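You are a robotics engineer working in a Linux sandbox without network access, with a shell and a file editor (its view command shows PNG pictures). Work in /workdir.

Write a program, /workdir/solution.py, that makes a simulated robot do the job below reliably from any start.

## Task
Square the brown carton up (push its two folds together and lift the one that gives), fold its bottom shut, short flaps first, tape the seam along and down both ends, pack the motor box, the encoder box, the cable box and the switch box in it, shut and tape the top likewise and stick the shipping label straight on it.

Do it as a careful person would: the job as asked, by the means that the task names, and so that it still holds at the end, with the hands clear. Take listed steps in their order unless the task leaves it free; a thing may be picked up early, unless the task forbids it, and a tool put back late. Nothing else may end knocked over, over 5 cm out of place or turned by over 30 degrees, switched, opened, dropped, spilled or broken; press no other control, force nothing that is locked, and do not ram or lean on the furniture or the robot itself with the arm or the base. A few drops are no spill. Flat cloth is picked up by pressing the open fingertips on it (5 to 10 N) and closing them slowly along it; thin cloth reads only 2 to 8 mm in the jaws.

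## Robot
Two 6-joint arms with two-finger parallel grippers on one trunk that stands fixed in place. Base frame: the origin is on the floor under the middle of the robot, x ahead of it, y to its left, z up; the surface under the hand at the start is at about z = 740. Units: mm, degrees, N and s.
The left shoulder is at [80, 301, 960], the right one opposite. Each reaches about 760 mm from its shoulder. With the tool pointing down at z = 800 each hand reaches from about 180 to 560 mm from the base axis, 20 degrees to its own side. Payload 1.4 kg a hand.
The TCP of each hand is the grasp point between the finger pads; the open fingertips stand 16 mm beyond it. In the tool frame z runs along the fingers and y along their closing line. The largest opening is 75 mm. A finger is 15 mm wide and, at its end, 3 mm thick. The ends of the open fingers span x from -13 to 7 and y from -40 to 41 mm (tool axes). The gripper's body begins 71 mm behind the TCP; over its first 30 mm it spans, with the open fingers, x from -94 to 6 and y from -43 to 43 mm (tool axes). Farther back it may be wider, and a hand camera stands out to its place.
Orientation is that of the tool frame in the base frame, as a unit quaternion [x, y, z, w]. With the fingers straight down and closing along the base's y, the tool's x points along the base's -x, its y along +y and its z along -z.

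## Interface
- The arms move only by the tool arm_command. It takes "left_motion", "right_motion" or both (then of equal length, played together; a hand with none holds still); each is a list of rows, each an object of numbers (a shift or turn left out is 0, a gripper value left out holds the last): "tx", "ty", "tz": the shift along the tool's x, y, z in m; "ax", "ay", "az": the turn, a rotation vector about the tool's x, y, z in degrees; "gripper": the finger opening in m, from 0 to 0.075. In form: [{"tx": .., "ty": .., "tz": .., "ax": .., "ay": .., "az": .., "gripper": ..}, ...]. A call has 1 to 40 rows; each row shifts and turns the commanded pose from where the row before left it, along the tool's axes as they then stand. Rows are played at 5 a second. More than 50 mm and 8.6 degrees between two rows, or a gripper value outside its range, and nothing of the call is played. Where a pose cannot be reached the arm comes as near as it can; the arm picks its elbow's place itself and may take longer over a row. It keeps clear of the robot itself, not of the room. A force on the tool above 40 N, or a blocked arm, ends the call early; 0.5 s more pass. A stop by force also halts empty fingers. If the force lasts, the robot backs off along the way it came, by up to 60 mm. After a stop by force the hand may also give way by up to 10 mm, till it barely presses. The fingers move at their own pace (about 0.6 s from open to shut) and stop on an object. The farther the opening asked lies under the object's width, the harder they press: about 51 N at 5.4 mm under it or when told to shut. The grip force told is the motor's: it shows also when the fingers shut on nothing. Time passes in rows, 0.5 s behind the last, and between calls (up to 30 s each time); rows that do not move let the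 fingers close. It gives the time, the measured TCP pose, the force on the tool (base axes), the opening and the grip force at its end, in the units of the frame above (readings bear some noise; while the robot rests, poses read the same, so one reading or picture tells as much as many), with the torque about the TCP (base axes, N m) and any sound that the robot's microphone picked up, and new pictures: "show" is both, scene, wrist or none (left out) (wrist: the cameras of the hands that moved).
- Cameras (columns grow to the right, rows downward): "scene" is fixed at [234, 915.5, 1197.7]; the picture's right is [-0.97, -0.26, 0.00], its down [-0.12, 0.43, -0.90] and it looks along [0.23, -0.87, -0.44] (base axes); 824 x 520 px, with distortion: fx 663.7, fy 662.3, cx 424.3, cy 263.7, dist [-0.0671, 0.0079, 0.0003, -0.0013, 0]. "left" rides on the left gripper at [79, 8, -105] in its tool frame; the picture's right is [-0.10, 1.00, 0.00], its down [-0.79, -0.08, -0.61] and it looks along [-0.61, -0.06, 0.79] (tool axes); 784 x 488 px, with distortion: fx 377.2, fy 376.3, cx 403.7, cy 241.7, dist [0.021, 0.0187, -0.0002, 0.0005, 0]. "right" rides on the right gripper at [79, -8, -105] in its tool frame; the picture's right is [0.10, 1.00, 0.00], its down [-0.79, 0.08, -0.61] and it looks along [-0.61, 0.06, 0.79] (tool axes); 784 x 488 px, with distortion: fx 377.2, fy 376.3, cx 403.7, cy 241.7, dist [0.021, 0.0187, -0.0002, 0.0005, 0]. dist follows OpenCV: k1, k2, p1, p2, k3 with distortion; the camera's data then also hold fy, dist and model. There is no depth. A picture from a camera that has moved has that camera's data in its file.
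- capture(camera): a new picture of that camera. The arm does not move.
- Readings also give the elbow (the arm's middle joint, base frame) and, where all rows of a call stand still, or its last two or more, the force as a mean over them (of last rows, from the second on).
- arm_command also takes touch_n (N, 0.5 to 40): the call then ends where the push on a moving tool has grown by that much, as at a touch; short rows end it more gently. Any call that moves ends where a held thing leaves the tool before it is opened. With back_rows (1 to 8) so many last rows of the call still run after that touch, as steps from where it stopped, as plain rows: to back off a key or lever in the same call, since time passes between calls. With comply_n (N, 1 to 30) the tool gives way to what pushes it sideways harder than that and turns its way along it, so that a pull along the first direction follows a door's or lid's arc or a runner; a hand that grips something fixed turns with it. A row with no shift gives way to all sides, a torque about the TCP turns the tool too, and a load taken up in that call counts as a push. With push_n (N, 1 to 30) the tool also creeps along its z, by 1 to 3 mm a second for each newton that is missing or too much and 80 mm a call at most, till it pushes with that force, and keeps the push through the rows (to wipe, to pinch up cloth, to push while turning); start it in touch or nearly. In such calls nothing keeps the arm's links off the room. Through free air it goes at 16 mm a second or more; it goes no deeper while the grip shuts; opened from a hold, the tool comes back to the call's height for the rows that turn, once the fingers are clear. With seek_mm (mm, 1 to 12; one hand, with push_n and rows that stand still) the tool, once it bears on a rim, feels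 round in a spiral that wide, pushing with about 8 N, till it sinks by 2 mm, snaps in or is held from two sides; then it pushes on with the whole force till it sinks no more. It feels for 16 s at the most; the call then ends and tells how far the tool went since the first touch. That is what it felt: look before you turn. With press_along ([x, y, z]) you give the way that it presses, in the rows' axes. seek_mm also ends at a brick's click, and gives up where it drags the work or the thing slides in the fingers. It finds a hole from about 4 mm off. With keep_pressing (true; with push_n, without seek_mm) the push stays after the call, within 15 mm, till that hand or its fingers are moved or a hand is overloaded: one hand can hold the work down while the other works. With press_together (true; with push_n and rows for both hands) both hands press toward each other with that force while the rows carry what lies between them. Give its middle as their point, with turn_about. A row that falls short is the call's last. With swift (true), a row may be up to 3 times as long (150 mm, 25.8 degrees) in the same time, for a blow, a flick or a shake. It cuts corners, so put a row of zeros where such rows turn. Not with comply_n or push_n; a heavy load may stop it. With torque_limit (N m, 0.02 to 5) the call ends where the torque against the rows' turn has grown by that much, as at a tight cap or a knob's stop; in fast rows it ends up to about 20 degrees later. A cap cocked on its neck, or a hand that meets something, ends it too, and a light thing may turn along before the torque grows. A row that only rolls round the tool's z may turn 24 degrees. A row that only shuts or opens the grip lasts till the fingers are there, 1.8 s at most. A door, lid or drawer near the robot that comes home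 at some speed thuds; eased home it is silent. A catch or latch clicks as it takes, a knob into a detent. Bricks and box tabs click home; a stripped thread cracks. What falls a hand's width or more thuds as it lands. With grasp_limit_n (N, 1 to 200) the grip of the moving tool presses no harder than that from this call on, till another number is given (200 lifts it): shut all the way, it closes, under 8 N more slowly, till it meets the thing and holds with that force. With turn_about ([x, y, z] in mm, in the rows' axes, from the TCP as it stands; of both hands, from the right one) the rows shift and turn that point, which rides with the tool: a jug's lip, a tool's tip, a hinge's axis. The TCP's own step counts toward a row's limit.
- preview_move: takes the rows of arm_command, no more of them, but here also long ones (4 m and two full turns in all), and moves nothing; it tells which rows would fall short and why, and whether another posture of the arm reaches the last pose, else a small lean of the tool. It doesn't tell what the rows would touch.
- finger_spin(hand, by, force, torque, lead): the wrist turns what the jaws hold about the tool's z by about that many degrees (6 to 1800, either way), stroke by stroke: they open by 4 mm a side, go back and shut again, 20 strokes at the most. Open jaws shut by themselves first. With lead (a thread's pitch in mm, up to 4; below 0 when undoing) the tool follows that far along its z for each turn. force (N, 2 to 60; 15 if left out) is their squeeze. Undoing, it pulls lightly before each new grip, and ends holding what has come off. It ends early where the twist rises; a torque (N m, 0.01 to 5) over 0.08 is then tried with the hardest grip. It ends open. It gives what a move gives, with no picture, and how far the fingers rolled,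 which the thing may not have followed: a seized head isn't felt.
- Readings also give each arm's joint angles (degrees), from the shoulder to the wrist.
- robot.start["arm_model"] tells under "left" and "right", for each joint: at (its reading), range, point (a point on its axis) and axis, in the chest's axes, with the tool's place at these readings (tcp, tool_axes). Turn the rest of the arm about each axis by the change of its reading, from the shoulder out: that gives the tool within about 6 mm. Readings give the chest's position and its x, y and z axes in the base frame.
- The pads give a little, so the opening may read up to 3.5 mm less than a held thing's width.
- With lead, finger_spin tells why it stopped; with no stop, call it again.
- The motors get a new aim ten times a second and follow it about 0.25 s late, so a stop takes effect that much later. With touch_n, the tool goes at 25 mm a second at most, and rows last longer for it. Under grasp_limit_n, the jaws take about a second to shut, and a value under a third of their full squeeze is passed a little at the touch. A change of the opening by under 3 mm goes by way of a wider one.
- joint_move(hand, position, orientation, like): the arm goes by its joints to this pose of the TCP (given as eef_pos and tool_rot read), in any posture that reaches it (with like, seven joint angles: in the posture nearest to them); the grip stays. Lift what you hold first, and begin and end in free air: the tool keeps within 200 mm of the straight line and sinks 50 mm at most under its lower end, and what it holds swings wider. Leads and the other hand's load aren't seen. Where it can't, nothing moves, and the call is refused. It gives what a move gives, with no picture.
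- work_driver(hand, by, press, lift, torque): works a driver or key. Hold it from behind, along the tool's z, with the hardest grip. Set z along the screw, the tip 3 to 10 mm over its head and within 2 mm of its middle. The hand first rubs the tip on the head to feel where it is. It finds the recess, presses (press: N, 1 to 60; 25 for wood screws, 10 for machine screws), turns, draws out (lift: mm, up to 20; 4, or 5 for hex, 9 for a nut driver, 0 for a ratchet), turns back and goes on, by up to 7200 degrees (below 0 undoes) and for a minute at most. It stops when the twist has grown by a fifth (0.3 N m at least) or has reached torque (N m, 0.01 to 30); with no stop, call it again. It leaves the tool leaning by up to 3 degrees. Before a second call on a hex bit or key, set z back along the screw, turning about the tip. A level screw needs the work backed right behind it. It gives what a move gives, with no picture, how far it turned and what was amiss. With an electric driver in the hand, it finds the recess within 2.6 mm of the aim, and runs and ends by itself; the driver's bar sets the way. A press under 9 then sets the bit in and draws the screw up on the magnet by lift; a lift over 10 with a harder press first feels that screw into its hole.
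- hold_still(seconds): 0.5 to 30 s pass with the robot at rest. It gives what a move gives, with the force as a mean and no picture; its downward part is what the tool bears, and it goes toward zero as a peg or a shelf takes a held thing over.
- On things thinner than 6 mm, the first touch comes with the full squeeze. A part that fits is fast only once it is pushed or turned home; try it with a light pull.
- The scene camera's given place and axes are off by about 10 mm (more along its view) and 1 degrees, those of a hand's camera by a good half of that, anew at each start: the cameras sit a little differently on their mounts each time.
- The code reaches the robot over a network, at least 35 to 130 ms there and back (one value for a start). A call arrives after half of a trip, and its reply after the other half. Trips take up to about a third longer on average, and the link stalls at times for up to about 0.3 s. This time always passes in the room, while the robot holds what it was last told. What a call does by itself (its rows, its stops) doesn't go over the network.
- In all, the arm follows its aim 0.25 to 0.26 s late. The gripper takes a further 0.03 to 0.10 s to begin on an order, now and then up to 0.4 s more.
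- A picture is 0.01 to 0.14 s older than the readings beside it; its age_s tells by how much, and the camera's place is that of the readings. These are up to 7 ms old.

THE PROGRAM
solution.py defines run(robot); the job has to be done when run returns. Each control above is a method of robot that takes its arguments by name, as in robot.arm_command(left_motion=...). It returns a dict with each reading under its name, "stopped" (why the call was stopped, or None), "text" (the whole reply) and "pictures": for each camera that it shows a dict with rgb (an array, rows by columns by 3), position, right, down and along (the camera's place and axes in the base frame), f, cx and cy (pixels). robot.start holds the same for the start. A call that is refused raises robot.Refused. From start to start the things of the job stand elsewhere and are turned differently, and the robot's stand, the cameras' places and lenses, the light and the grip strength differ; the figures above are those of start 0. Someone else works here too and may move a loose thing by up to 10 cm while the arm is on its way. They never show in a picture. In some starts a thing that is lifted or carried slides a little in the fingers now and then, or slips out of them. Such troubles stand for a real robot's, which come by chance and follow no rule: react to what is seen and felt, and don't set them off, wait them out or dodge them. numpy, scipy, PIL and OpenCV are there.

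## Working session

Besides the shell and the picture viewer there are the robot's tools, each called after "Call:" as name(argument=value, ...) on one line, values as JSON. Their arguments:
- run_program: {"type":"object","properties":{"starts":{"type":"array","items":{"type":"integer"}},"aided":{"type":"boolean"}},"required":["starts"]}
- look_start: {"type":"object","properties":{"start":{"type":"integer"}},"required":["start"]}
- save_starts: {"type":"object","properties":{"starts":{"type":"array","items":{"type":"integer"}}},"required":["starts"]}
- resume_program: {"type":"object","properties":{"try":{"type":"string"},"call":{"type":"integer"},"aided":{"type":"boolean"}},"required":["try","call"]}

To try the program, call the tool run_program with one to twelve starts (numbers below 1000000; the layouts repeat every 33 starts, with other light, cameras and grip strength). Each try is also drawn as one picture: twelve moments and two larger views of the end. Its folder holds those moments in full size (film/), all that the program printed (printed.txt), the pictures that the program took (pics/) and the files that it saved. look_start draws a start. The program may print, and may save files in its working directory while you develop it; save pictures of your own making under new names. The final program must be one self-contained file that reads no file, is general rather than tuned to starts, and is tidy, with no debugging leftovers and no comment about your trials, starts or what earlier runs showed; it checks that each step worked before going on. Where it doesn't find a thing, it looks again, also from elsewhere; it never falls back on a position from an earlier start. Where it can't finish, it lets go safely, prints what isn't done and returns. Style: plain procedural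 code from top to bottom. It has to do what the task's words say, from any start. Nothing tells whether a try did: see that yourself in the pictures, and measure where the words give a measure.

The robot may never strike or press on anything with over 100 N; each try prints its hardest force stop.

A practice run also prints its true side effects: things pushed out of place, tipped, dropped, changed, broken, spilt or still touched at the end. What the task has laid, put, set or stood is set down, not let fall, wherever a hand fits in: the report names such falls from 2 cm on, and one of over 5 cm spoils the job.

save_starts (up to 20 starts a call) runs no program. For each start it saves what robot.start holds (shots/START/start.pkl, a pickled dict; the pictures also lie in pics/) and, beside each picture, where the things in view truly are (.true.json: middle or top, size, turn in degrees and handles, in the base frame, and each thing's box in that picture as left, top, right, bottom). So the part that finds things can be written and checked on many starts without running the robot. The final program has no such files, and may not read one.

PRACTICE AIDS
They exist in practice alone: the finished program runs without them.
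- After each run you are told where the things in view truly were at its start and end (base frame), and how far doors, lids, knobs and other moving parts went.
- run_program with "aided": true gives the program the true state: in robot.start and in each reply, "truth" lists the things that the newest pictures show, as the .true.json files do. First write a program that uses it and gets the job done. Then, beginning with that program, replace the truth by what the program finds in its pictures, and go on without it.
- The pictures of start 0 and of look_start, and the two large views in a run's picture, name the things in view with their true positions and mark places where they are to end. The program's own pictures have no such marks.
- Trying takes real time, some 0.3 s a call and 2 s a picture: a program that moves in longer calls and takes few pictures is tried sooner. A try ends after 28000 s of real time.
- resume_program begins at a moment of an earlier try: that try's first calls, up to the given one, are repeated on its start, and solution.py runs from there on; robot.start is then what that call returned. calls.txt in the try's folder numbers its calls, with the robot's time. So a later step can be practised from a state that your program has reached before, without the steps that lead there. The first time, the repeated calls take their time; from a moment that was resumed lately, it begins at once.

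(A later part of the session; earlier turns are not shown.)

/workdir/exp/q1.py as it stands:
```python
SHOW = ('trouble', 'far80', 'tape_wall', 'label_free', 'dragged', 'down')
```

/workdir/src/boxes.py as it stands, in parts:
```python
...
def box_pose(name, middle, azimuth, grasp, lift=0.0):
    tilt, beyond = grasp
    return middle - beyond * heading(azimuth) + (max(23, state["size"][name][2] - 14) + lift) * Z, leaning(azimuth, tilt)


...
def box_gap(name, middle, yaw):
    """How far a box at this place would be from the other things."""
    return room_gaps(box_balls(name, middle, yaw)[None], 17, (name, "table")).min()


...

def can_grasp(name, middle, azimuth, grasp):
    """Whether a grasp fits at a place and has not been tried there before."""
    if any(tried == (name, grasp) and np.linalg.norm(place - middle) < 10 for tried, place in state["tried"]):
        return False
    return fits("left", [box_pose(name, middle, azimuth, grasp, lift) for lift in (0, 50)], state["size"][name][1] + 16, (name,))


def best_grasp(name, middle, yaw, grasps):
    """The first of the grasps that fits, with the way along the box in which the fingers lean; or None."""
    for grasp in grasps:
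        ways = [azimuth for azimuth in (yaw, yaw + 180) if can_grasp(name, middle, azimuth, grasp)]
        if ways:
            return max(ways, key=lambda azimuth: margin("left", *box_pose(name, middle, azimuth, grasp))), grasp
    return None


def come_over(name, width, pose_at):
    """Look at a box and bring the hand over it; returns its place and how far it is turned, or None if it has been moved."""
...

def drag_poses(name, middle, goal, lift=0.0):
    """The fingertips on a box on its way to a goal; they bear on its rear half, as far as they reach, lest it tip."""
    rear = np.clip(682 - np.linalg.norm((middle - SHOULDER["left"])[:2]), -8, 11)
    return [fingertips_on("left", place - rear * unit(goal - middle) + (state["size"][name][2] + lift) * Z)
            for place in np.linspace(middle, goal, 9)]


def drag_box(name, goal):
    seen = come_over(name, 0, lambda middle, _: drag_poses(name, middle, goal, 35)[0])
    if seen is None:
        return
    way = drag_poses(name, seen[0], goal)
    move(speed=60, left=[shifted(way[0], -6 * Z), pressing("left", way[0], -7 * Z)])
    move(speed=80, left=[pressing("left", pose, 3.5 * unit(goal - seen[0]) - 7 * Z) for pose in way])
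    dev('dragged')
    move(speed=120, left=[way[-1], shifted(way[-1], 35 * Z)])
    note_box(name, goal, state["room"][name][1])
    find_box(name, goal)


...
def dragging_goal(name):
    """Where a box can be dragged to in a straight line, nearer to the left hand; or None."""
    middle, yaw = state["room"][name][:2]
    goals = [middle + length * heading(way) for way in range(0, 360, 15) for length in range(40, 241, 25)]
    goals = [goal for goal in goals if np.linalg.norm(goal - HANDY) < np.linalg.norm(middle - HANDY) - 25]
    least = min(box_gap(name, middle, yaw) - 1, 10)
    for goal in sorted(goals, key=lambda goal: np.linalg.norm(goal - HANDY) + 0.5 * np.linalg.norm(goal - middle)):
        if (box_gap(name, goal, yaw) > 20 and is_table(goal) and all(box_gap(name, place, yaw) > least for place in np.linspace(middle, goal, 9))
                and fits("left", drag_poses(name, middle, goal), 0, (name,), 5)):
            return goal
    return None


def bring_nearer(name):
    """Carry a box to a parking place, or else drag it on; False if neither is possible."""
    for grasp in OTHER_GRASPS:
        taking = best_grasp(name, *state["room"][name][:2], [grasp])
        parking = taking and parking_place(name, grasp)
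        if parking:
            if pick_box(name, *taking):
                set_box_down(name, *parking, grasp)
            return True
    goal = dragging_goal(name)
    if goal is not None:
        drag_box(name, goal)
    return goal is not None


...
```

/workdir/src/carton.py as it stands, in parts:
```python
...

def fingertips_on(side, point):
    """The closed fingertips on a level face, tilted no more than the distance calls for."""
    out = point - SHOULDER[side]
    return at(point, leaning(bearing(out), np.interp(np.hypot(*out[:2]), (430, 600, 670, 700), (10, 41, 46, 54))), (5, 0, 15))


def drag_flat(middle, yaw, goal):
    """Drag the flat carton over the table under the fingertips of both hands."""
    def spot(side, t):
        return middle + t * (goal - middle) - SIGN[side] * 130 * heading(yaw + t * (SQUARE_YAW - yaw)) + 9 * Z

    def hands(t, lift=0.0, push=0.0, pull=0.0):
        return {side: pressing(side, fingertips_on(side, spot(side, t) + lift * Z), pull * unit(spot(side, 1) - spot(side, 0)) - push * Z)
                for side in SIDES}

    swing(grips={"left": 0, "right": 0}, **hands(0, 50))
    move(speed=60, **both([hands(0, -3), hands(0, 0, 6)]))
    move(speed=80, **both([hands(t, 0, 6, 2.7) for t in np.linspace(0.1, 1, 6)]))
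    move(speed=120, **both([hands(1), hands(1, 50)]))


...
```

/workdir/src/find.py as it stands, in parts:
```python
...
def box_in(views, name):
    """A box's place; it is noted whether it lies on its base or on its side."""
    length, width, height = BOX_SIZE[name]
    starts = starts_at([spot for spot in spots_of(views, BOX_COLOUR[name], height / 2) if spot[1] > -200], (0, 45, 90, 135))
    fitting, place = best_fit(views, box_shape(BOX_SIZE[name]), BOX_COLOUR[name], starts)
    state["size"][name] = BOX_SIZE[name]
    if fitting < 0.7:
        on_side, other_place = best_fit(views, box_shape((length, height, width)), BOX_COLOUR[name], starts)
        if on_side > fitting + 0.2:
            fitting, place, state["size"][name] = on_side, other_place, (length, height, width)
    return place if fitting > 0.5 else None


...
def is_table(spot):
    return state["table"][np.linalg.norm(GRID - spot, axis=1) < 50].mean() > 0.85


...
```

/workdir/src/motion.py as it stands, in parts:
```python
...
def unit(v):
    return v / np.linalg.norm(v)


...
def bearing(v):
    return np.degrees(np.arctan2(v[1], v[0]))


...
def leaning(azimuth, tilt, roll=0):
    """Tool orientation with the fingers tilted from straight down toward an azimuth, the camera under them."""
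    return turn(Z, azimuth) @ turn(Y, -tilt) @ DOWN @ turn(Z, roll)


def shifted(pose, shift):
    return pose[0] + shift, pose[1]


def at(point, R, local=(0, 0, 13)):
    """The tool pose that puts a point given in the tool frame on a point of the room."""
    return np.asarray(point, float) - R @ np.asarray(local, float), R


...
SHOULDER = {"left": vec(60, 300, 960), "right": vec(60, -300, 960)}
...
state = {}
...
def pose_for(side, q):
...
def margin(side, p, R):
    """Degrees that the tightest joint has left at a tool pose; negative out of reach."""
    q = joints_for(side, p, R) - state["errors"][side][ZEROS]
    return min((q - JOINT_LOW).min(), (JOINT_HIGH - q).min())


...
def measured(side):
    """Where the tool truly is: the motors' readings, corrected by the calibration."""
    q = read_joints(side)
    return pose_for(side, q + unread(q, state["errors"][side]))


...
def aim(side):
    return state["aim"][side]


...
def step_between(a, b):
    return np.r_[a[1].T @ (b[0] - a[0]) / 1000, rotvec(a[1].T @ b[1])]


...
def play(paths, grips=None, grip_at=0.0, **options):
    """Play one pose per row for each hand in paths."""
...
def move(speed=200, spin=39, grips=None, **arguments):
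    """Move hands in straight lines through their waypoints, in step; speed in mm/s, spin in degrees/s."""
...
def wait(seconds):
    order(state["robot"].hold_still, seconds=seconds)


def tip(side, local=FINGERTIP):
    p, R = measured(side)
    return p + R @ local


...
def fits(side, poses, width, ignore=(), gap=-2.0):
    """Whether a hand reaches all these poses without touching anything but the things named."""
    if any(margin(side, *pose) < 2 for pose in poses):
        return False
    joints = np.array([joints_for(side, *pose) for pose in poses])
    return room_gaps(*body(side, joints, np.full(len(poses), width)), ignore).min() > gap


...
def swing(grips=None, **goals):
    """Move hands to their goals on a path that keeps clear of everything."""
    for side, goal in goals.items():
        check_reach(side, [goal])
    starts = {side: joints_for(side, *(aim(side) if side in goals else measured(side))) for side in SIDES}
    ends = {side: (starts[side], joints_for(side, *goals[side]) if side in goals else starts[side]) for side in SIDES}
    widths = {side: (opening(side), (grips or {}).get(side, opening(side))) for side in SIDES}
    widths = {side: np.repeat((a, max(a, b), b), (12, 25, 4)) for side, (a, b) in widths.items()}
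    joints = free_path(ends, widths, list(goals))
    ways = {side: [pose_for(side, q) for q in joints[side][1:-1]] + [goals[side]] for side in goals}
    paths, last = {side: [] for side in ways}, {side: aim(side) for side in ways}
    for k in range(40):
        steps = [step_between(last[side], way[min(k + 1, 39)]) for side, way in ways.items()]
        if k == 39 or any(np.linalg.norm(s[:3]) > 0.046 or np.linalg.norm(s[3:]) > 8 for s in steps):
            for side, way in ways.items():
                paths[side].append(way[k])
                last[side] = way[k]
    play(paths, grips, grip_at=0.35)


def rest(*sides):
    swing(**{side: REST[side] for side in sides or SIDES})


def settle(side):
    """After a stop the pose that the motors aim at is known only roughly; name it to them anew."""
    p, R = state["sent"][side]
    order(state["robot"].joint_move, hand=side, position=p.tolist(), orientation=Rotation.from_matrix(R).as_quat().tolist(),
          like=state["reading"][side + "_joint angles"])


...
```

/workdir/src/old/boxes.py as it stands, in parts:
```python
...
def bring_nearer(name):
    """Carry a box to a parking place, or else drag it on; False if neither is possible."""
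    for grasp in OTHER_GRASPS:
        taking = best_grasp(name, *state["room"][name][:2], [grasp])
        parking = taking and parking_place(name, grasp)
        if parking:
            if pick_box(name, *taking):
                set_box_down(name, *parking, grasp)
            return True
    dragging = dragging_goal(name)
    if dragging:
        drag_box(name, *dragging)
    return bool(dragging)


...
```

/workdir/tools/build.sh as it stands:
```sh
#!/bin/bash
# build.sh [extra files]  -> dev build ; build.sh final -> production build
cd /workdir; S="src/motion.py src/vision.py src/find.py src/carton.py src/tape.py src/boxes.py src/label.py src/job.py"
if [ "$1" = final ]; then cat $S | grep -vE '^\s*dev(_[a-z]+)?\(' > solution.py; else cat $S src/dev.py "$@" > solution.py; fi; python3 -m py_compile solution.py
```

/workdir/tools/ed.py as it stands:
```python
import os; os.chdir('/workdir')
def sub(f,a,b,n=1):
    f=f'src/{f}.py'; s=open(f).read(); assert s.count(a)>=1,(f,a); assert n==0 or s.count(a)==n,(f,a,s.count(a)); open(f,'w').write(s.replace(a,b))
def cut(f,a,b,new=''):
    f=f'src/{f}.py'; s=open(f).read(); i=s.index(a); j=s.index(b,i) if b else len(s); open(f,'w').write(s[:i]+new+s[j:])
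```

```bash
cd /workdir && python3 - <<'E'
exec(open('tools/ed.py').read())
cut('carton','def fingertips_on','def drag_flat','''def fingertips_on(side, point, roll=0):
    """The closed fingertips on a level face, tilted as the distance calls for; tilted by over 45 degrees they would slip."""
    out = point - SHOULDER[side]
    R = leaning(bearing(out), np.interp(np.hypot(*out[:2]), (420, 630), (10, 40)), roll)
    return at(point, R, (5 * np.cos(np.radians(roll)), 0, 15))


''')
cut('boxes','def drag_poses','    move(speed=60, left=[shifted(way[0]','''def drag_poses(name, middle, goal, roll, lift=0.0):
    """The fingertips on a box on its way to a goal; they bear on its rear half, as far as they reach, lest it tip."""
    rear = np.clip(698 - np.linalg.norm((middle - SHOULDER["left"])[:2]), -10, 11)
    return [fingertips_on("left", place - rear * unit(goal - middle) + (state["size"][name][2] + lift) * Z, roll)
            for place in np.linspace(middle, goal, 9)]


def drag_box(name, goal, roll):
    state["tried"].append(((name, roll), state["room"][name][0]))
    seen = come_over(name, 0, lambda middle, _: drag_poses(name, middle, goal, roll, 35)[0])
    if seen is None:
        return
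    way = drag_poses(name, seen[0], goal, roll)
''')
cut('boxes','def can_grasp','def best_grasp','''def tried_before(name, middle, how):
    return any(tried == (name, how) and np.linalg.norm(place - middle) < 10 for tried, place in state["tried"])


def can_grasp(name, middle, azimuth, grasp):
    poses = [box_pose(name, middle, azimuth, grasp, lift) for lift in (0, 50)]
    return not tried_before(name, middle, grasp) and fits("left", poses, state["size"][name][1] + 16, (name,))


''')
sub('boxes','nearer to the left hand; or None."""','nearer to the left hand, and with which roll of the hand; or None."""')
cut('boxes','        if (box_gap(name, goal, yaw) > 20','def bring_nearer','''        if box_gap(name, goal, yaw) > 20 and is_table(goal) and all(box_gap(name, place, yaw) > least for place in np.linspace(middle, goal, 9)):
            for roll in (0, 60, -60, 90, -90, 108, -108):
                if not tried_before(name, middle, roll) and fits("left", drag_poses(name, middle, goal, roll), 0, (name,), 5):
                    return goal, roll
    return None


''')
sub('boxes','''    goal = dragging_goal(name)
    if goal is not None:
        drag_box(name, goal)
    return goal is not None''','''    dragging = dragging_goal(name)
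    if dragging:
        drag_box(name, *dragging)
    return bool(dragging)''')
sub('find','return place if fitting > 0.5 else None','return place if fitting > 0.62 else None')
cut('motion','    paths, last = {side: [] for side in ways}','def rest','''    paths, last = {side: [] for side in ways}, 0
    for k in range(1, 40):
        steps = [step_between(way[last - 1] if last else aim(side), way[k]) for side, way in ways.items()]
        turned = max(abs(joints[side][k + 1] - joints[side][last]).max() for side in ways)
        if turned > 11 or any(np.linalg.norm(s[:3]) > 0.046 or np.linalg.norm(s[3:]) > 8 for s in steps):
            last = k
            for side, way in ways.items():
                paths[side].append(way[k - 1])
    play({side: path + [goals[side]] for side, path in paths.items()}, grips, grip_at=0.35)


''')
sub('vision','''            settle(side)
    return [snapshot''','''            settle(side)
    if any(np.linalg.norm(measured(side)[0] - aim(side)[0]) > 6.5 for side in poses):
        wait(0.7)
    return [snapshot''')
E
sed -i 's/EV.append(f.{n\[0\]}~{g\[:2\]}.)/EV.append(f"{n[0]}~{g[:2]}r{a[0]}")/' tools/dry.py; grep -n "^def swing" -A22 src/motion.py; (python3 tools/dry.py 13 6 2 26 > /tmp/d0.txt &) ; python3 tools/dry.py 27 8 16 20; sleep 5; cat /tmp/d0.txt
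```

```text
410:def swing(grips=None, **goals):
411-    """Move hands to their goals on a path that keeps clear of everything."""
412-    for side, goal in goals.items():
413-        check_reach(side, [goal])
414-    starts = {side: joints_for(side, *(aim(side) if side in goals else measured(side))) for side in SIDES}
415-    ends = {side: (starts[side], joints_for(side, *goals[side]) if side in goals else starts[side]) for side in SIDES}
416-    widths = {side: (opening(side), (grips or {}).get(side, opening(side))) for side in SIDES}
417-    widths = {side: np.repeat((a, max(a, b), b), (12, 25, 4)) for side, (a, b) in widths.items()}
418-    joints = free_path(ends, widths, list(goals))
419-    ways = {side: [pose_for(side, q) for q in joints[side][1:-1]] + [goals[side]] for side in goals}
420-    paths, last = {side: [] for side in ways}, 0
421-    for k in range(1, 40):
422-        steps = [step_between(way[last - 1] if last else aim(side), way[k]) for side, way in ways.items()]
423-        turned = max(abs(joints[side][k + 1] - joints[side][last]).max() for side in ways)
424-        if turned > 11 or any(np.linalg.norm(s[:3]) > 0.046 or np.linalg.norm(s[3:]) > 8 for s in steps):
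425-            last = k
426-            for side, way in ways.items():
427-                paths[side].append(way[k - 1])
428-    play({side: path + [goals[side]] for side, path in paths.items()}, grips, grip_at=0.35)
429-
430-
431-def rest(*sides):
432-    swing(**{side: REST[side] for side in sides or SIDES})
27 ok t=763 pics 67 cpu 18 400.0 430.0 G[ 385. -502.]54 m>[400. 350.] c>[325. 250.] e>[400. 450.] s~[562. 165.]r90 s>[300. 400.] G[ 312. -416.]5.0 {}
8 ok t=747 pics 69 cpu 12 400.0 430.0 G[ 354. -513.]54 e>[475. 350.] c~[622. 140.]r0 c~[622. 205.]r0 c~[559. 268.]r0 s>[350. 325.] G[ 305. -439.]10.0 {}
16 ok t=708 pics 62 cpu 13 400.0 430.0 G[ 400. -491.]54 e~[442. 357.]r0 s~[519. 392.]r90 G[ 331. -340.]10.0 {'come_overL': -3, 'drag_boxL': -3}
20 ok t=721 pics 63 cpu 11 435.0 430.0 G[ 449. -558.]54 m>[400. 350.] s>[350. 250.] e~[436. 324.]r0 G[ 400. -484.]10.0 {'fold_short_flapsL': -4}
13 ok t=747 pics 65 cpu 15 435.0 430.0 G[ 404. -563.]54 m>[350. 250.] s~[676.  84.]r90 s>[525. 350.] e>[350. 250.] G[ 355. -489.]10.0 {'fold_short_flapsL': -4}
6 ok t=737 pics 67 cpu 12 435.0 430.0 G[ 507. -461.]54 m>[400. 350.] e~[720. 322.]r108 c~[465. 306.]r0 e~[599. 392.]r60 G[ 456. -343.]7.0 {'fold_short_flapsL': -4}
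2 ok t=718 pics 61 cpu 12 400.0 430.0 G[ 416. -491.]54 s~[641.  91.]r60 s>[300. 300.] G[ 367. -306.]10.0 {'come_overL': -4, 'drag_boxL': -3}
26 ok t=700 pics 61 cpu 11 400.0 430.0 G[ 416. -491.]54 m>[400. 350.] s~[463. 304.]r0 G[ 347. -385.]10.0 {}
```

```bash
cd /workdir && python3 - <<'E'
exec(open('tools/ed.py').read())
cut('motion','    ways = {side: [pose_for(side, q) for q in joints[side][1:-1]]','def rest','''    ways = {side: [aim(side)] + [pose_for(side, q) for q in joints[side][1:-1]] + [goals[side]] for side in goals}
    rows = [0]
    for k in range(1, 40):
        steps = [step_between(way[rows[-1]], way[k + 1]) for way in ways.values()]
        turned = max(abs(joints[side][k + 1] - joints[side][rows[-1]]).max() for side in ways)
        if turned > 11 or any(np.linalg.norm(s[:3]) > 0.046 or np.linalg.norm(s[3:]) > 8 for s in steps):
            rows.append(k)
    play({side: [way[k] for k in rows[1:] + [40]] for side, way in ways.items()}, grips, grip_at=0.35)


''')
sub('boxes','''                if not tried_before(name, middle, roll) and fits("left", drag_poses(name, middle, goal, roll), 0, (name,), 5):
''','''                if (not tried_before(name, middle, roll) and margin("left", *drag_poses(name, middle, goal, roll, 35)[0]) > 8
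                        and fits("left", drag_poses(name, middle, goal, roll), 0, (name,), 5)):
''')
E
(python3 tools/dry.py 13 6 > /tmp/d0.txt &) ; python3 tools/dry.py 27 16 2; cat /tmp/d0.txt
```

```text
27 ok t=763 pics 67 cpu 12 400.0 430.0 G[ 385. -502.]54 m>[400. 350.] c>[325. 250.] e>[400. 450.] s~[562. 165.]r90 s>[300. 400.] G[ 312. -416.]5.0 {}
16 ok t=710 pics 62 cpu 10 400.0 430.0 G[ 400. -491.]54 e~[442. 357.]r0 s~[519. 392.]r108 G[ 331. -340.]10.0 {}
2 ok t=721 pics 61 cpu 11 400.0 430.0 G[ 416. -491.]54 s~[641.  91.]r90 s>[300. 300.] G[ 367. -306.]10.0 {}
13 ok t=749 pics 65 cpu 12 435.0 430.0 G[ 404. -563.]54 m>[350. 250.] s~[676.  84.]r108 s>[525. 350.] e>[350. 250.] G[ 355. -489.]10.0 {'fold_short_flapsL': -4}
6 ok t=722 pics 64 cpu 10 435.0 430.0 G[ 507. -461.]54 m>[400. 350.] c~[465. 306.]r0 e~[581. 351.]r108 G[ 456. -343.]7.0 {'fold_short_flapsL': -4}
```

```bash
cd /workdir && echo "SHOW = ('trouble', 'far80', 'tape_wall', 'label_free')" > exp/q1.py && tools/build.sh exp/q1.py
```

```text
(no output)
```

Call:
run_program(starts=[16,2], aided=true)

```text
start 16: the program ran to its end; ended at 94 s after 83 calls; force stops 0; side effects: none; picture: runs/098_start16/film.png
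truly, at the start (base frame, mm): brown carton middle [426.0, 119.0, 742.0], turned -84.0 degrees; motor box middle [394.0, 357.0, 760.0], turned 22.0 degrees; brown carton inside top [381.0, 114.0, 828.0], turned -84.0 degrees; encoder box middle [650.0, 477.0, 757.0], turned 119.0 degrees; cable box middle [638.0, 320.0, 754.0], turned -173.0 degrees; switch box middle [751.0, 454.0, 755.0], turned -69.0 degrees; shipping label middle [661.0, -305.0, 815.0], turned -95.0 degrees; brown carton back bottom flap middle [349.0, -60.0, 752.0], turned to 0.0 degrees (shut 90.0, open 0.0); brown carton right bottom flap middle [357.0, -94.0, 745.0], turned to -0.0 degrees (shut 90.0, open 0.0); brown carton front bottom flap middle [332.0, 109.0, 742.0], turned to 0.0 degrees (shut 90.0, open 0.0); brown carton back wall middle [443.0, -50.0, 752.0], turned to 178.0 degrees (shut 90.0, open 0.0); brown carton left bottom flap middle [333.0, 145.0, 749.0], turned to 0.0 degrees (shut 90.0, open 0.0); brown carton right wall middle [446.0, -85.0, 745.0], turned to 2.0 degrees (shut 90.0, open 0.0); brown carton left wall middle [422.0, 154.0, 749.0], turned to 2.0 degrees (shut 90.0, open 0.0); brown carton back top flap middle [536.0, -41.0, 752.0], turned to 0.0 degrees (shut 90.0, open 0.0); brown carton right top flap middle [536.0, -76.0, 745.0], turned to -0.0 degrees (shut 90.0, open 0.0)
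truly, at the end (base frame, mm): brown carton middle [426.0, 119.0, 742.0], turned -84.0 degrees; motor box middle [394.0, 357.0, 760.0], turned 22.0 degrees; brown carton inside top [381.0, 114.0, 828.0], turned -84.0 degrees; encoder box middle [650.0, 477.0, 757.0], turned 119.0 degrees; cable box middle [638.0, 320.0, 754.0], turned -173.0 degrees; switch box middle [751.0, 454.0, 755.0], turned -69.0 degrees; shipping label middle [661.0, -305.0, 815.0], turned -95.0 degrees; red tape gun middle [444.0, -306.0, 769.0], turned 10.0 degrees; brown carton left bottom flap middle [333.0, 145.0, 749.0], turned to 0.0 degrees (shut 90.0, open 0.0); tennis ball middle [437.0, 510.0, 777.0], turned -83.0 degrees; brown carton left wall middle [422.0, 154.0, 749.0], turned to 2.0 degrees (shut 90.0, open 0.0); brown carton front bottom flap middle [332.0, 109.0, 742.0], turned to 0.0 degrees (shut 90.0, open 0.0); white dish middle [437.0, 510.0, 751.0], turned -83.0 degrees; brown carton right bottom flap middle [357.0, -94.0, 745.0], turned to -0.0 degrees (shut 90.0, open 0.0); brown carton back bottom flap middle [349.0, -60.0, 752.0], turned to 0.0 degrees (shut 90.0, open 0.0); brown carton left top flap middle [512.0, 163.0, 749.0], turned to 0.0 degrees (shut 90.0, open 0.0)
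truly, parts that move: brown carton back bottom flap turns from 90 (shut) to 0 (open) degrees: 0 at the start, 0 to 0 on the way, 0 at the end; brown carton right bottom flap turns from 90 (shut) to 0 (open) degrees: -0 at the start, -0 to -0 on the way, -0 at the end; brown carton front bottom flap turns from 90 (shut) to 0 (open) degrees: 0 at the start, 0 to 0 on the way, 0 at the end; brown carton back wall turns from 90 (shut) to 0 (open) degrees: 178 at the start, 178 to 178 on the way, 178 at the end; brown carton left bottom flap turns from 90 (shut) to 0 (open) degrees: 0 at the start, 0 to 0 on the way, 0 at the end; brown carton right wall turns from 90 (shut) to 0 (open) degrees: 2 at the start, 2 to 2 on the way, 2 at the end; brown carton left wall turns from 90 (shut) to 0 (open) degrees: 2 at the start, 2 to 2 on the way, 2 at the end; brown carton back top flap turns from 90 (shut) to 0 (open) degrees: 0 at the start, 0 to 0 on the way, 0 at the end
Trouble: there is no room for the tape gun.
Trouble: there is no room for the tape gun.
Trouble: there is no room for the tape gun.
Trouble: there is no room for the tape gun.
Not done: making room; squaring the carton; turning its bottom up; folding the short bottom flaps; shutting and taping the bottom; sliding the carton back; turning it on its side; turning it upright; packing the motor box; packing the encoder box; packing the cable box; packing the switch box; folding the short top flaps; shutting and taping the top; putting the tape gun back; sliding the carton back; taking the label; laying it on the carton; pressing it down; clearing the hands.

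start 2: the program ran to its end; ended at 487 s after 231 calls; force stops 0; side effects: none; picture: runs/098_start2/film.png
truly, at the start (base frame, mm): brown carton middle [448.0, 121.0, 742.0], turned -105.0 degrees; motor box middle [361.0, 415.0, 760.0], turned -143.0 degrees; brown carton inside top [405.0, 132.0, 828.0], turned -105.0 degrees; encoder box middle [488.0, 348.0, 757.0], turned -172.0 degrees; cable box middle [537.0, 467.0, 754.0], turned 48.0 degrees; switch box middle [664.0, 4.0, 755.0], turned 120.0 degrees; shipping label middle [697.0, -267.0, 815.0], turned -120.0 degrees; brown carton back bottom flap middle [314.0, -20.0, 752.0], turned to 0.0 degrees (shut 90.0, open 0.0); brown carton right bottom flap middle [309.0, -55.0, 745.0], turned to -0.0 degrees (shut 90.0, open 0.0); brown carton back wall middle [405.0, -44.0, 752.0], turned to 178.0 degrees (shut 90.0, open 0.0); brown carton front bottom flap middle [357.0, 144.0, 742.0], turned to 0.0 degrees (shut 90.0, open 0.0); tennis ball middle [371.0, 565.0, 777.0], turned -117.0 degrees; brown carton left bottom flap middle [370.0, 177.0, 749.0], turned to 0.0 degrees (shut 90.0, open 0.0); brown carton back top flap middle [496.0, -67.0, 752.0], turned to 0.0 degrees (shut 90.0, open 0.0); white dish middle [371.0, 565.0, 751.0], turned -117.0 degrees; brown carton left wall middle [457.0, 155.0, 749.0], turned to 2.0 degrees (shut 90.0, open 0.0)
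truly, at the end (base frame, mm): brown carton middle [349.0, 29.0, 915.0], turned -95.0 degrees; motor box middle [361.0, 415.0, 760.0], turned -143.0 degrees; encoder box middle [488.0, 348.0, 757.0], turned -172.0 degrees; cable box middle [537.0, 467.0, 754.0], turned 48.0 degrees; switch box middle [577.0, 301.0, 755.0], turned -121.0 degrees; shipping label middle [697.0, -267.0, 815.0], turned -120.0 degrees; brown carton left top flap middle [269.0, 154.0, 828.0], turned to 0.0 degrees (shut 90.0, open 0.0); brown carton left wall middle [359.0, 147.0, 828.0], turned to 87.8 degrees (shut 90.0, open 0.0); brown carton front top flap middle [256.0, 36.0, 915.0], turned to 0.3 degrees (shut 90.0, open 0.0); brown carton right wall middle [339.0, -96.0, 828.0], turned to 87.8 degrees (shut 90.0, open 0.0); brown carton right top flap middle [250.0, -88.0, 829.0], turned to 0.0 degrees (shut 90.0, open 0.0); brown carton left bottom flap middle [402.0, 100.0, 830.0], turned to 90.1 degrees (shut 90.0, open 0.0); red tape gun middle [479.0, -400.0, 769.0], turned 53.0 degrees; brown carton right bottom flap middle [388.0, -56.0, 827.0], turned to 91.5 degrees (shut 90.0, open 0.0); tennis ball middle [371.0, 565.0, 777.0], turned -117.0 degrees; brown carton front bottom flap middle [400.0, 25.0, 872.0], turned to 90.2 degrees (shut 90.0, open 0.0)
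truly, parts that move: brown carton back bottom flap turns from 90 (shut) to 0 (open) degrees: 0 at the start, -1.4 to 90.4 on the way, 90.3 at the end; brown carton right bottom flap turns from 90 (shut) to 0 (open) degrees: -0 at the start, -0 to 157.7 on the way, 91.5 at the end; brown carton back wall turns from 90 (shut) to 0 (open) degrees: 178 at the start, 45 to 178 on the way, 92.2 at the end; brown carton front bottom flap turns from 90 (shut) to 0 (open) degrees: 0 at the start, -1.5 to 90.4 on the way, 90.2 at the end; brown carton left bottom flap turns from 90 (shut) to 0 (open) degrees: 0 at the start, 0 to 154.5 on the way, 90.1 at the end; brown carton back top flap turns from 90 (shut) to 0 (open) degrees: 0 at the start, -0.8 to 1 on the way, 1 at the end; brown carton left wall turns from 90 (shut) to 0 (open) degrees: 2 at the start, 2 to 135 on the way, 87.8 at the end; brown carton right wall turns from 90 (shut) to 0 (open) degrees: 2 at the start, 2 to 135 on the way, 87.8 at the end
Trouble: the right hand cannot reach [ 285. -138.  830.].
Trouble: the right hand cannot reach [ 288. -138.  830.].
Trouble: the right hand cannot reach [ 288. -138.  830.].
Trouble: the right hand cannot reach [ 289. -138.  830.].
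Not done: turning it upright; packing the motor box; packing the encoder box; packing the cable box; packing the switch box; folding the short top flaps; shutting and taping the top; putting the tape gun back; sliding the carton back; taking the label; laying it on the carton; pressing it down; clearing the hands.
```

```bash
cd /workdir; sed -n '/STEP 1 /,$p' runs/098_start16/log.txt | cut -c1-200 | head -12; grep FIT runs/098_start16/log.txt | tail -12 | cut -c1-120;  sed -n '/STEP 6 /,$p' runs/098_start2/log.txt | cut -c1-220 | head -42; grep "BOX sw" runs/098_start2/log.txt
```

```text
STEP 1 making room | call 37 t=44.3 rt=94 cpu=15
#40 t=54.6 make_room L[ 290.8  329.9 1038.6] e[ 0.8 -0.1 -1.4] F[2.9 1.4 2.1] w74.9 
#41 t=56.6 look_from R[ 381.9 -286.7  977. ] e[-0.8  1.2  3.6] F[ 0.9  0.8 -0.7] w74.9 
snap s027_findgun_right call 42
   FIT gun red [ 350.9 -341.4   10.7] sd [0.8 0.6 0.4] share 0.94 views 1
   GUN [ 350.9 -341.4] 10.7 true ([355.0, -339.0, 769.0], 10.0, 0)
   TROUBLE Failed('there is no room for the tape gun') ['make_room:1921', 'make_gun_ready:1901', 'gun_parking:1435']
snap s028_trouble_scene call 43
   TRUE c[426.0, 119.0, 742.0] yaw-84.0 tilt0 babo=0 lebo=0 lewa=2 ribo=-0 rito=-0
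#44 t=58.6 get_clear L[ 281.2  335.1 1070.5] e[ 0.1  0.4 -0.7] F[ 0.2 -1.  -1.2] w74.9 R[ 379.8 -287.5 1014.2] e[-0.9 -0.5  2.2] F[-2.4 -0.4 -2.4] w74.9 
#45 t=59.4 get_clear L[ 281.1  335.3 1070.4] e[ 0.   0.7 -0.7] F[-0.4  0.  -1.1] w74.9 R[ 380.6 -287.4 1014.9] e[-0.1 -0.5  2.9] F[-0.7  0.4 -1.2] w74.9 
#46 t=60.1 get_clear L[ 281.1  335.3 1070.4] e[ 0.   0.7 -0.7] F[-1.2 -0.5 -0.6] w74.9 R[ 380.6 -287.4 1014.9] e[-0.1 -0.5  2.9] F[-1.6  0.1 -0.4] w74.9 
   FIT blue [394.4 359.9  19.9] sd [0.4 0.3 0.6] share 0.84 views 6
   FIT green [649.2 480.2 116.7] sd [1.4 1.  2.9] share 0.83 views 4
   FIT orange [635.6 321.2   4.9] sd [1.3 0.7 1.5] share 0.94 views 4
   FIT red [747.3 452.  -70.4] sd [1.6 1.  2.6] share 0.79 views 3
   FIT gun red [ 351.6 -342.4   10.2] sd [0.8 0.3 0.3] share 0.68 views 6
   FIT white [ 658.4 -304.6  -95. ] sd [1.  0.6 1. ] share 1.00 views 2
   FIT card [731.5  82.7 -89.3] sd [0.8 0.7 0.5] share 0.89 views 6
   FIT yellow [ 437.7  511.7 -104.3] sd [ 1.2  1.  21.3] share 0.80 views 2
   FIT gun red [ 350.9 -341.4   10.7] sd [0.8 0.6 0.4] share 0.94 views 1
   FIT gun red [ 350.7 -340.5   10.8] sd [0.8 0.6 0.4] share 0.94 views 1
   FIT gun red [ 350.7 -340.6   10.8] sd [0.8 0.6 0.4] share 0.94 views 1
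   FIT gun red [ 351.4 -340.7   10.8] sd [0.8 0.6 0.4] share 0.94 views 1
STEP 6 sliding the carton back | call 168 t=339.0 rt=625 cpu=30
#171 t=346.0 slide L[272.9  85.6 903.4] e[0.2 2.1 2.8] F[ 2.9 -0.9  1.4] w0.0 R[ 527.9 -106.6  898.3] e[-3.3  1.4  0.6] F[-3.2 -0.2  0.3] w0.0 
#172 t=348.4 slide L[295.4  71.8 900. ] e[-28.4  19.3 -30.2] F[-5.8  3.3 -1.1] w0.0 R[506.8 -91.4 894.3] e[ 27.6 -16.2  -7.9] F[ 3.5 -2.8 -1.1] w0.0 
   NOTE apart 253.16 252
#173 t=352.3 slide L[405.1 156.3 903.1] e[ 1.2 22.6 -7.4] F[-2.7  6.1 -0.7] w0.0 R[ 388.4 -110.3  895.8] e[  6.5 -20.6 -13.3] F[ 2.  -5.7  0. ] w0.0 
   NOTE slid 252.97
#174 t=353.7 slide L[401.4 180.4 902.5] e[0.5 0.9 1.9] F[-0.5  0.   1.5] w0.0 R[ 390.9 -136.8  896. ] e[-0.5  1.3 -1.7] F[ 2.4  1.3 -0.5] w0.0 
#175 t=358.3 look_from L[ 285.7  234.1 1059.6] e[-0.3  2.   2.4] F[2.3 0.5 3.3] w74.4 R[ 285.5 -192.1 1055.7] e[-1.5 -0.8 -2. ] F[ 0.4 -0.3 -1.2] w75.0 
snap s053_findcarton_left call 176
snap s054_findcarton_right call 177
   FIT card [398.7  28.6 -90.7] sd [0.4 0.6 0.2] share 0.75 views 2
   CARTON shut at the bottom [398.7  28.6] -90.7 err u -3.8 v 0.7 yaw -0.7
   TRUE c[311.0, 28.0, 876.0] yaw-90.0 tilt90 babo=90 frbo=90 lebo=92 leto=0 lewa=88 ribo=94 rito=0
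STEP 7 turning it on its side | call 175 t=358.3 rt=651 cpu=32
#178 t=366.7 quarter_turn L[346.5 226.1 926.5] e[2.  2.3 2.4] F[-0.7  1.3  1.1] w0.0 R[ 340.2 -165.7  923.3] e[ 0.8 -0.5 -0.8] F[1.  0.4 0.8] w0.0 
#179 t=367.8 quarter_turn L[346.2 199.3 866.7] e[2.  2.5 2.6] F[0.5 1.5 1.8] w0.0 R[ 338.9 -139.3  865.6] e[-0.9 -1.1  1.5] F[ 0.4 -1.5  1.2] w0.0 
#180 t=369.2 quarter_turn L[344.  171.3 871.4] e[11.9 12.3  0.8] F[ 1.5  8.6 -0.7] w0.0 R[ 336.3 -109.6  870.4] e[ 5.6 -9.9 -2.7] F[ 1.  -8.9  2.2] w0.0 
   NOTE apart 249.84 248
#181 t=375.1 quarter_turn L[393.2 163.1 906.1] e[ 5.5 16.3 -1.7] F[2.4 9.6 0. ] w0.0 R[ 386.  -116.4  903.9] e[ -1.2 -10.3  -5.1] F[ 0.1 -7.   0.7] w0.0 
#182 t=376.1 quarter_turn L[396.1 163.8 899.1] e[ 8.4 17.   6.3] F[-0.9  8.9  4.8] w0.0 R[ 390.1 -116.2  902.1] e[  2.8 -10.    8.2] F[-0.8 -7.8  5.4] w0.0 
   NOTE apart 248.83 248
#183 t=378.8 quarter_turn L[387.5 250.5 955.2] e[ 0.9  1.  -0.8] F[ 1.8  3.1 -0.7] w0.0 R[ 387.3 -209.3  952.2] e[ 0.6  0.2 -3.8] F[ 2.3 -1.2 -1.9] w0.0 
#184 t=387.5 look_from L[ 288.   231.6 1057.1] e[0.8 2.3 2.7] F[ 0.7 -0.3  1.2] w74.7 R[ 288.9 -188.  1051.8] e[ 0.7  0.5 -3.2] F[0.3 0.4 0.4] w74.7 
snap s055_findcarton_left call 185
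snap s056_findcarton_right call 186
   FIT card [348.2  24.2 -95.4] sd [0.4 0.5 0.2] share 0.61 views 2
   CARTON lying on its side [348.2  24.2] -95.4 err u 1.6 v -0.4 yaw -0.4
   TRUE c[349.0, 29.0, 915.0] yaw-95.0 tilt180 babo=90 bato=1 frbo=90 frto=0 lebo=90 leto=0 lewa=88 ribo=92 rito=0
STEP 8 turning it upright | call 184 t=387.5 rt=692 cpu=33
   LOW MARGIN right -0.9 [ 282.4 -164.9  890.3] [ -6.6   6.  176.2 -51.1  56.8  88.7]
#187 t=396.6 quarter_turn L[321.3 223.7 894. ] e[2.  1.4 3.7] F[0.4 0.2 0. ] w0.0 R[ 287.7 -165.8  890.7] e[ 5.3 -0.9  0.4] F[ 0.3  1.1 -3.7] w0.0 
   TROUBLE Failed('the right hand cannot reach [ 285. -138.  830.]') ['turn_over:1962', 'quarter_turn:1250', 'hold:1247', 'wall_hold:1234', 'pressing:159', 'check_reach:220']
snap s057_trouble_scene call 188
   TRUE c[349.0, 29.0, 915.0] yaw-95.0 tilt180 babo=90 frbo=90 frto=0 lebo=90 leto=0 lewa=88 ribo=92 rito=0
#189 t=397.8 get_clear L[311.4 244.  915.2] e[-1.2 -1.4  2.2] F[ 0.7 -1.8 -0.3] w0.0 R[ 273.3 -183.3  904.1] e[-1.6  2.  -5.5] F[ 0.5  0.9 -2.3] w0.0 
#190 t=399.2 get_clear L[302.8 267.3 969.8] e[-1.2  0.2  2.9] F[-1.5 -1.7  0.2] w0.0 R[ 261.  -204.9  957.7] e[-1.2  0.  -5.8] F[ 0.1 -0.2 -1.5] w0.0 
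#191 t=400.4 get_clear L[ 304.   268.5 1028.3] e[0.  1.4 1.3] F[-1.2 -3.7 -0.3] w0.0 R[ 261.6 -204.5 1019.9] e[-0.5  0.4 -3.5] F[-0.7 -0.1 -2.7] w0.0 
#192 t=404.0 get_clear L[ 290.   333.5 1039.7] e[-0.   3.5 -0.3] F[-0.2  0.4 -0.8] w0.0 
#193 t=404.9 settle L[ 289.8  329.8 1040.2] e[-0.2 -0.2  0.2] F[ 0.  -1.2 -0.3] w0.0 R[ 261.6 -204.5 1019.9] e[-0.5  0.4 -3.5] F[ 0.3  0.2 -1. ] w0.0 
#194 t=409.5 get_clear R[ 290.1 -331.  1038. ] e[ 0.1 -1.  -2. ] F[-1.1  0.8  0. ] w0.0 
#195 t=410.4 settle L[ 289.8  329.8 1040.2] e[-0.2 -0.2  0.2] F[1.  0.4 1.2] w0.0 R[ 289.9 -330.5 1039.2] e[-0.1 -0.5 -0.8] F[-1.9  1.6 -3.3] w0.0 
#196 t=412.6 look_from L[ 235.5  233.4 1055.9] e[ 0.1 -0.1  1.5] F[0.2 0.8 2.5] w75.0 R[ 235.5 -183.1 1056.6] e[-1.   1.2  1.7] F[ 0.1 -0.5 -0.8] w75.0 
   BOX switch box [660.    2.5] -60 true ([664.0, 4.0, 755.0], 120.0, 0)
   BOX switch box [661.6   2.4] 119 true ([664.0, 4.0, 755.0], 120.0, 0)
   BOX switch box [575. 300.] 60 true ([580.0, 300.0, 755.0], -120.0, 0)
```

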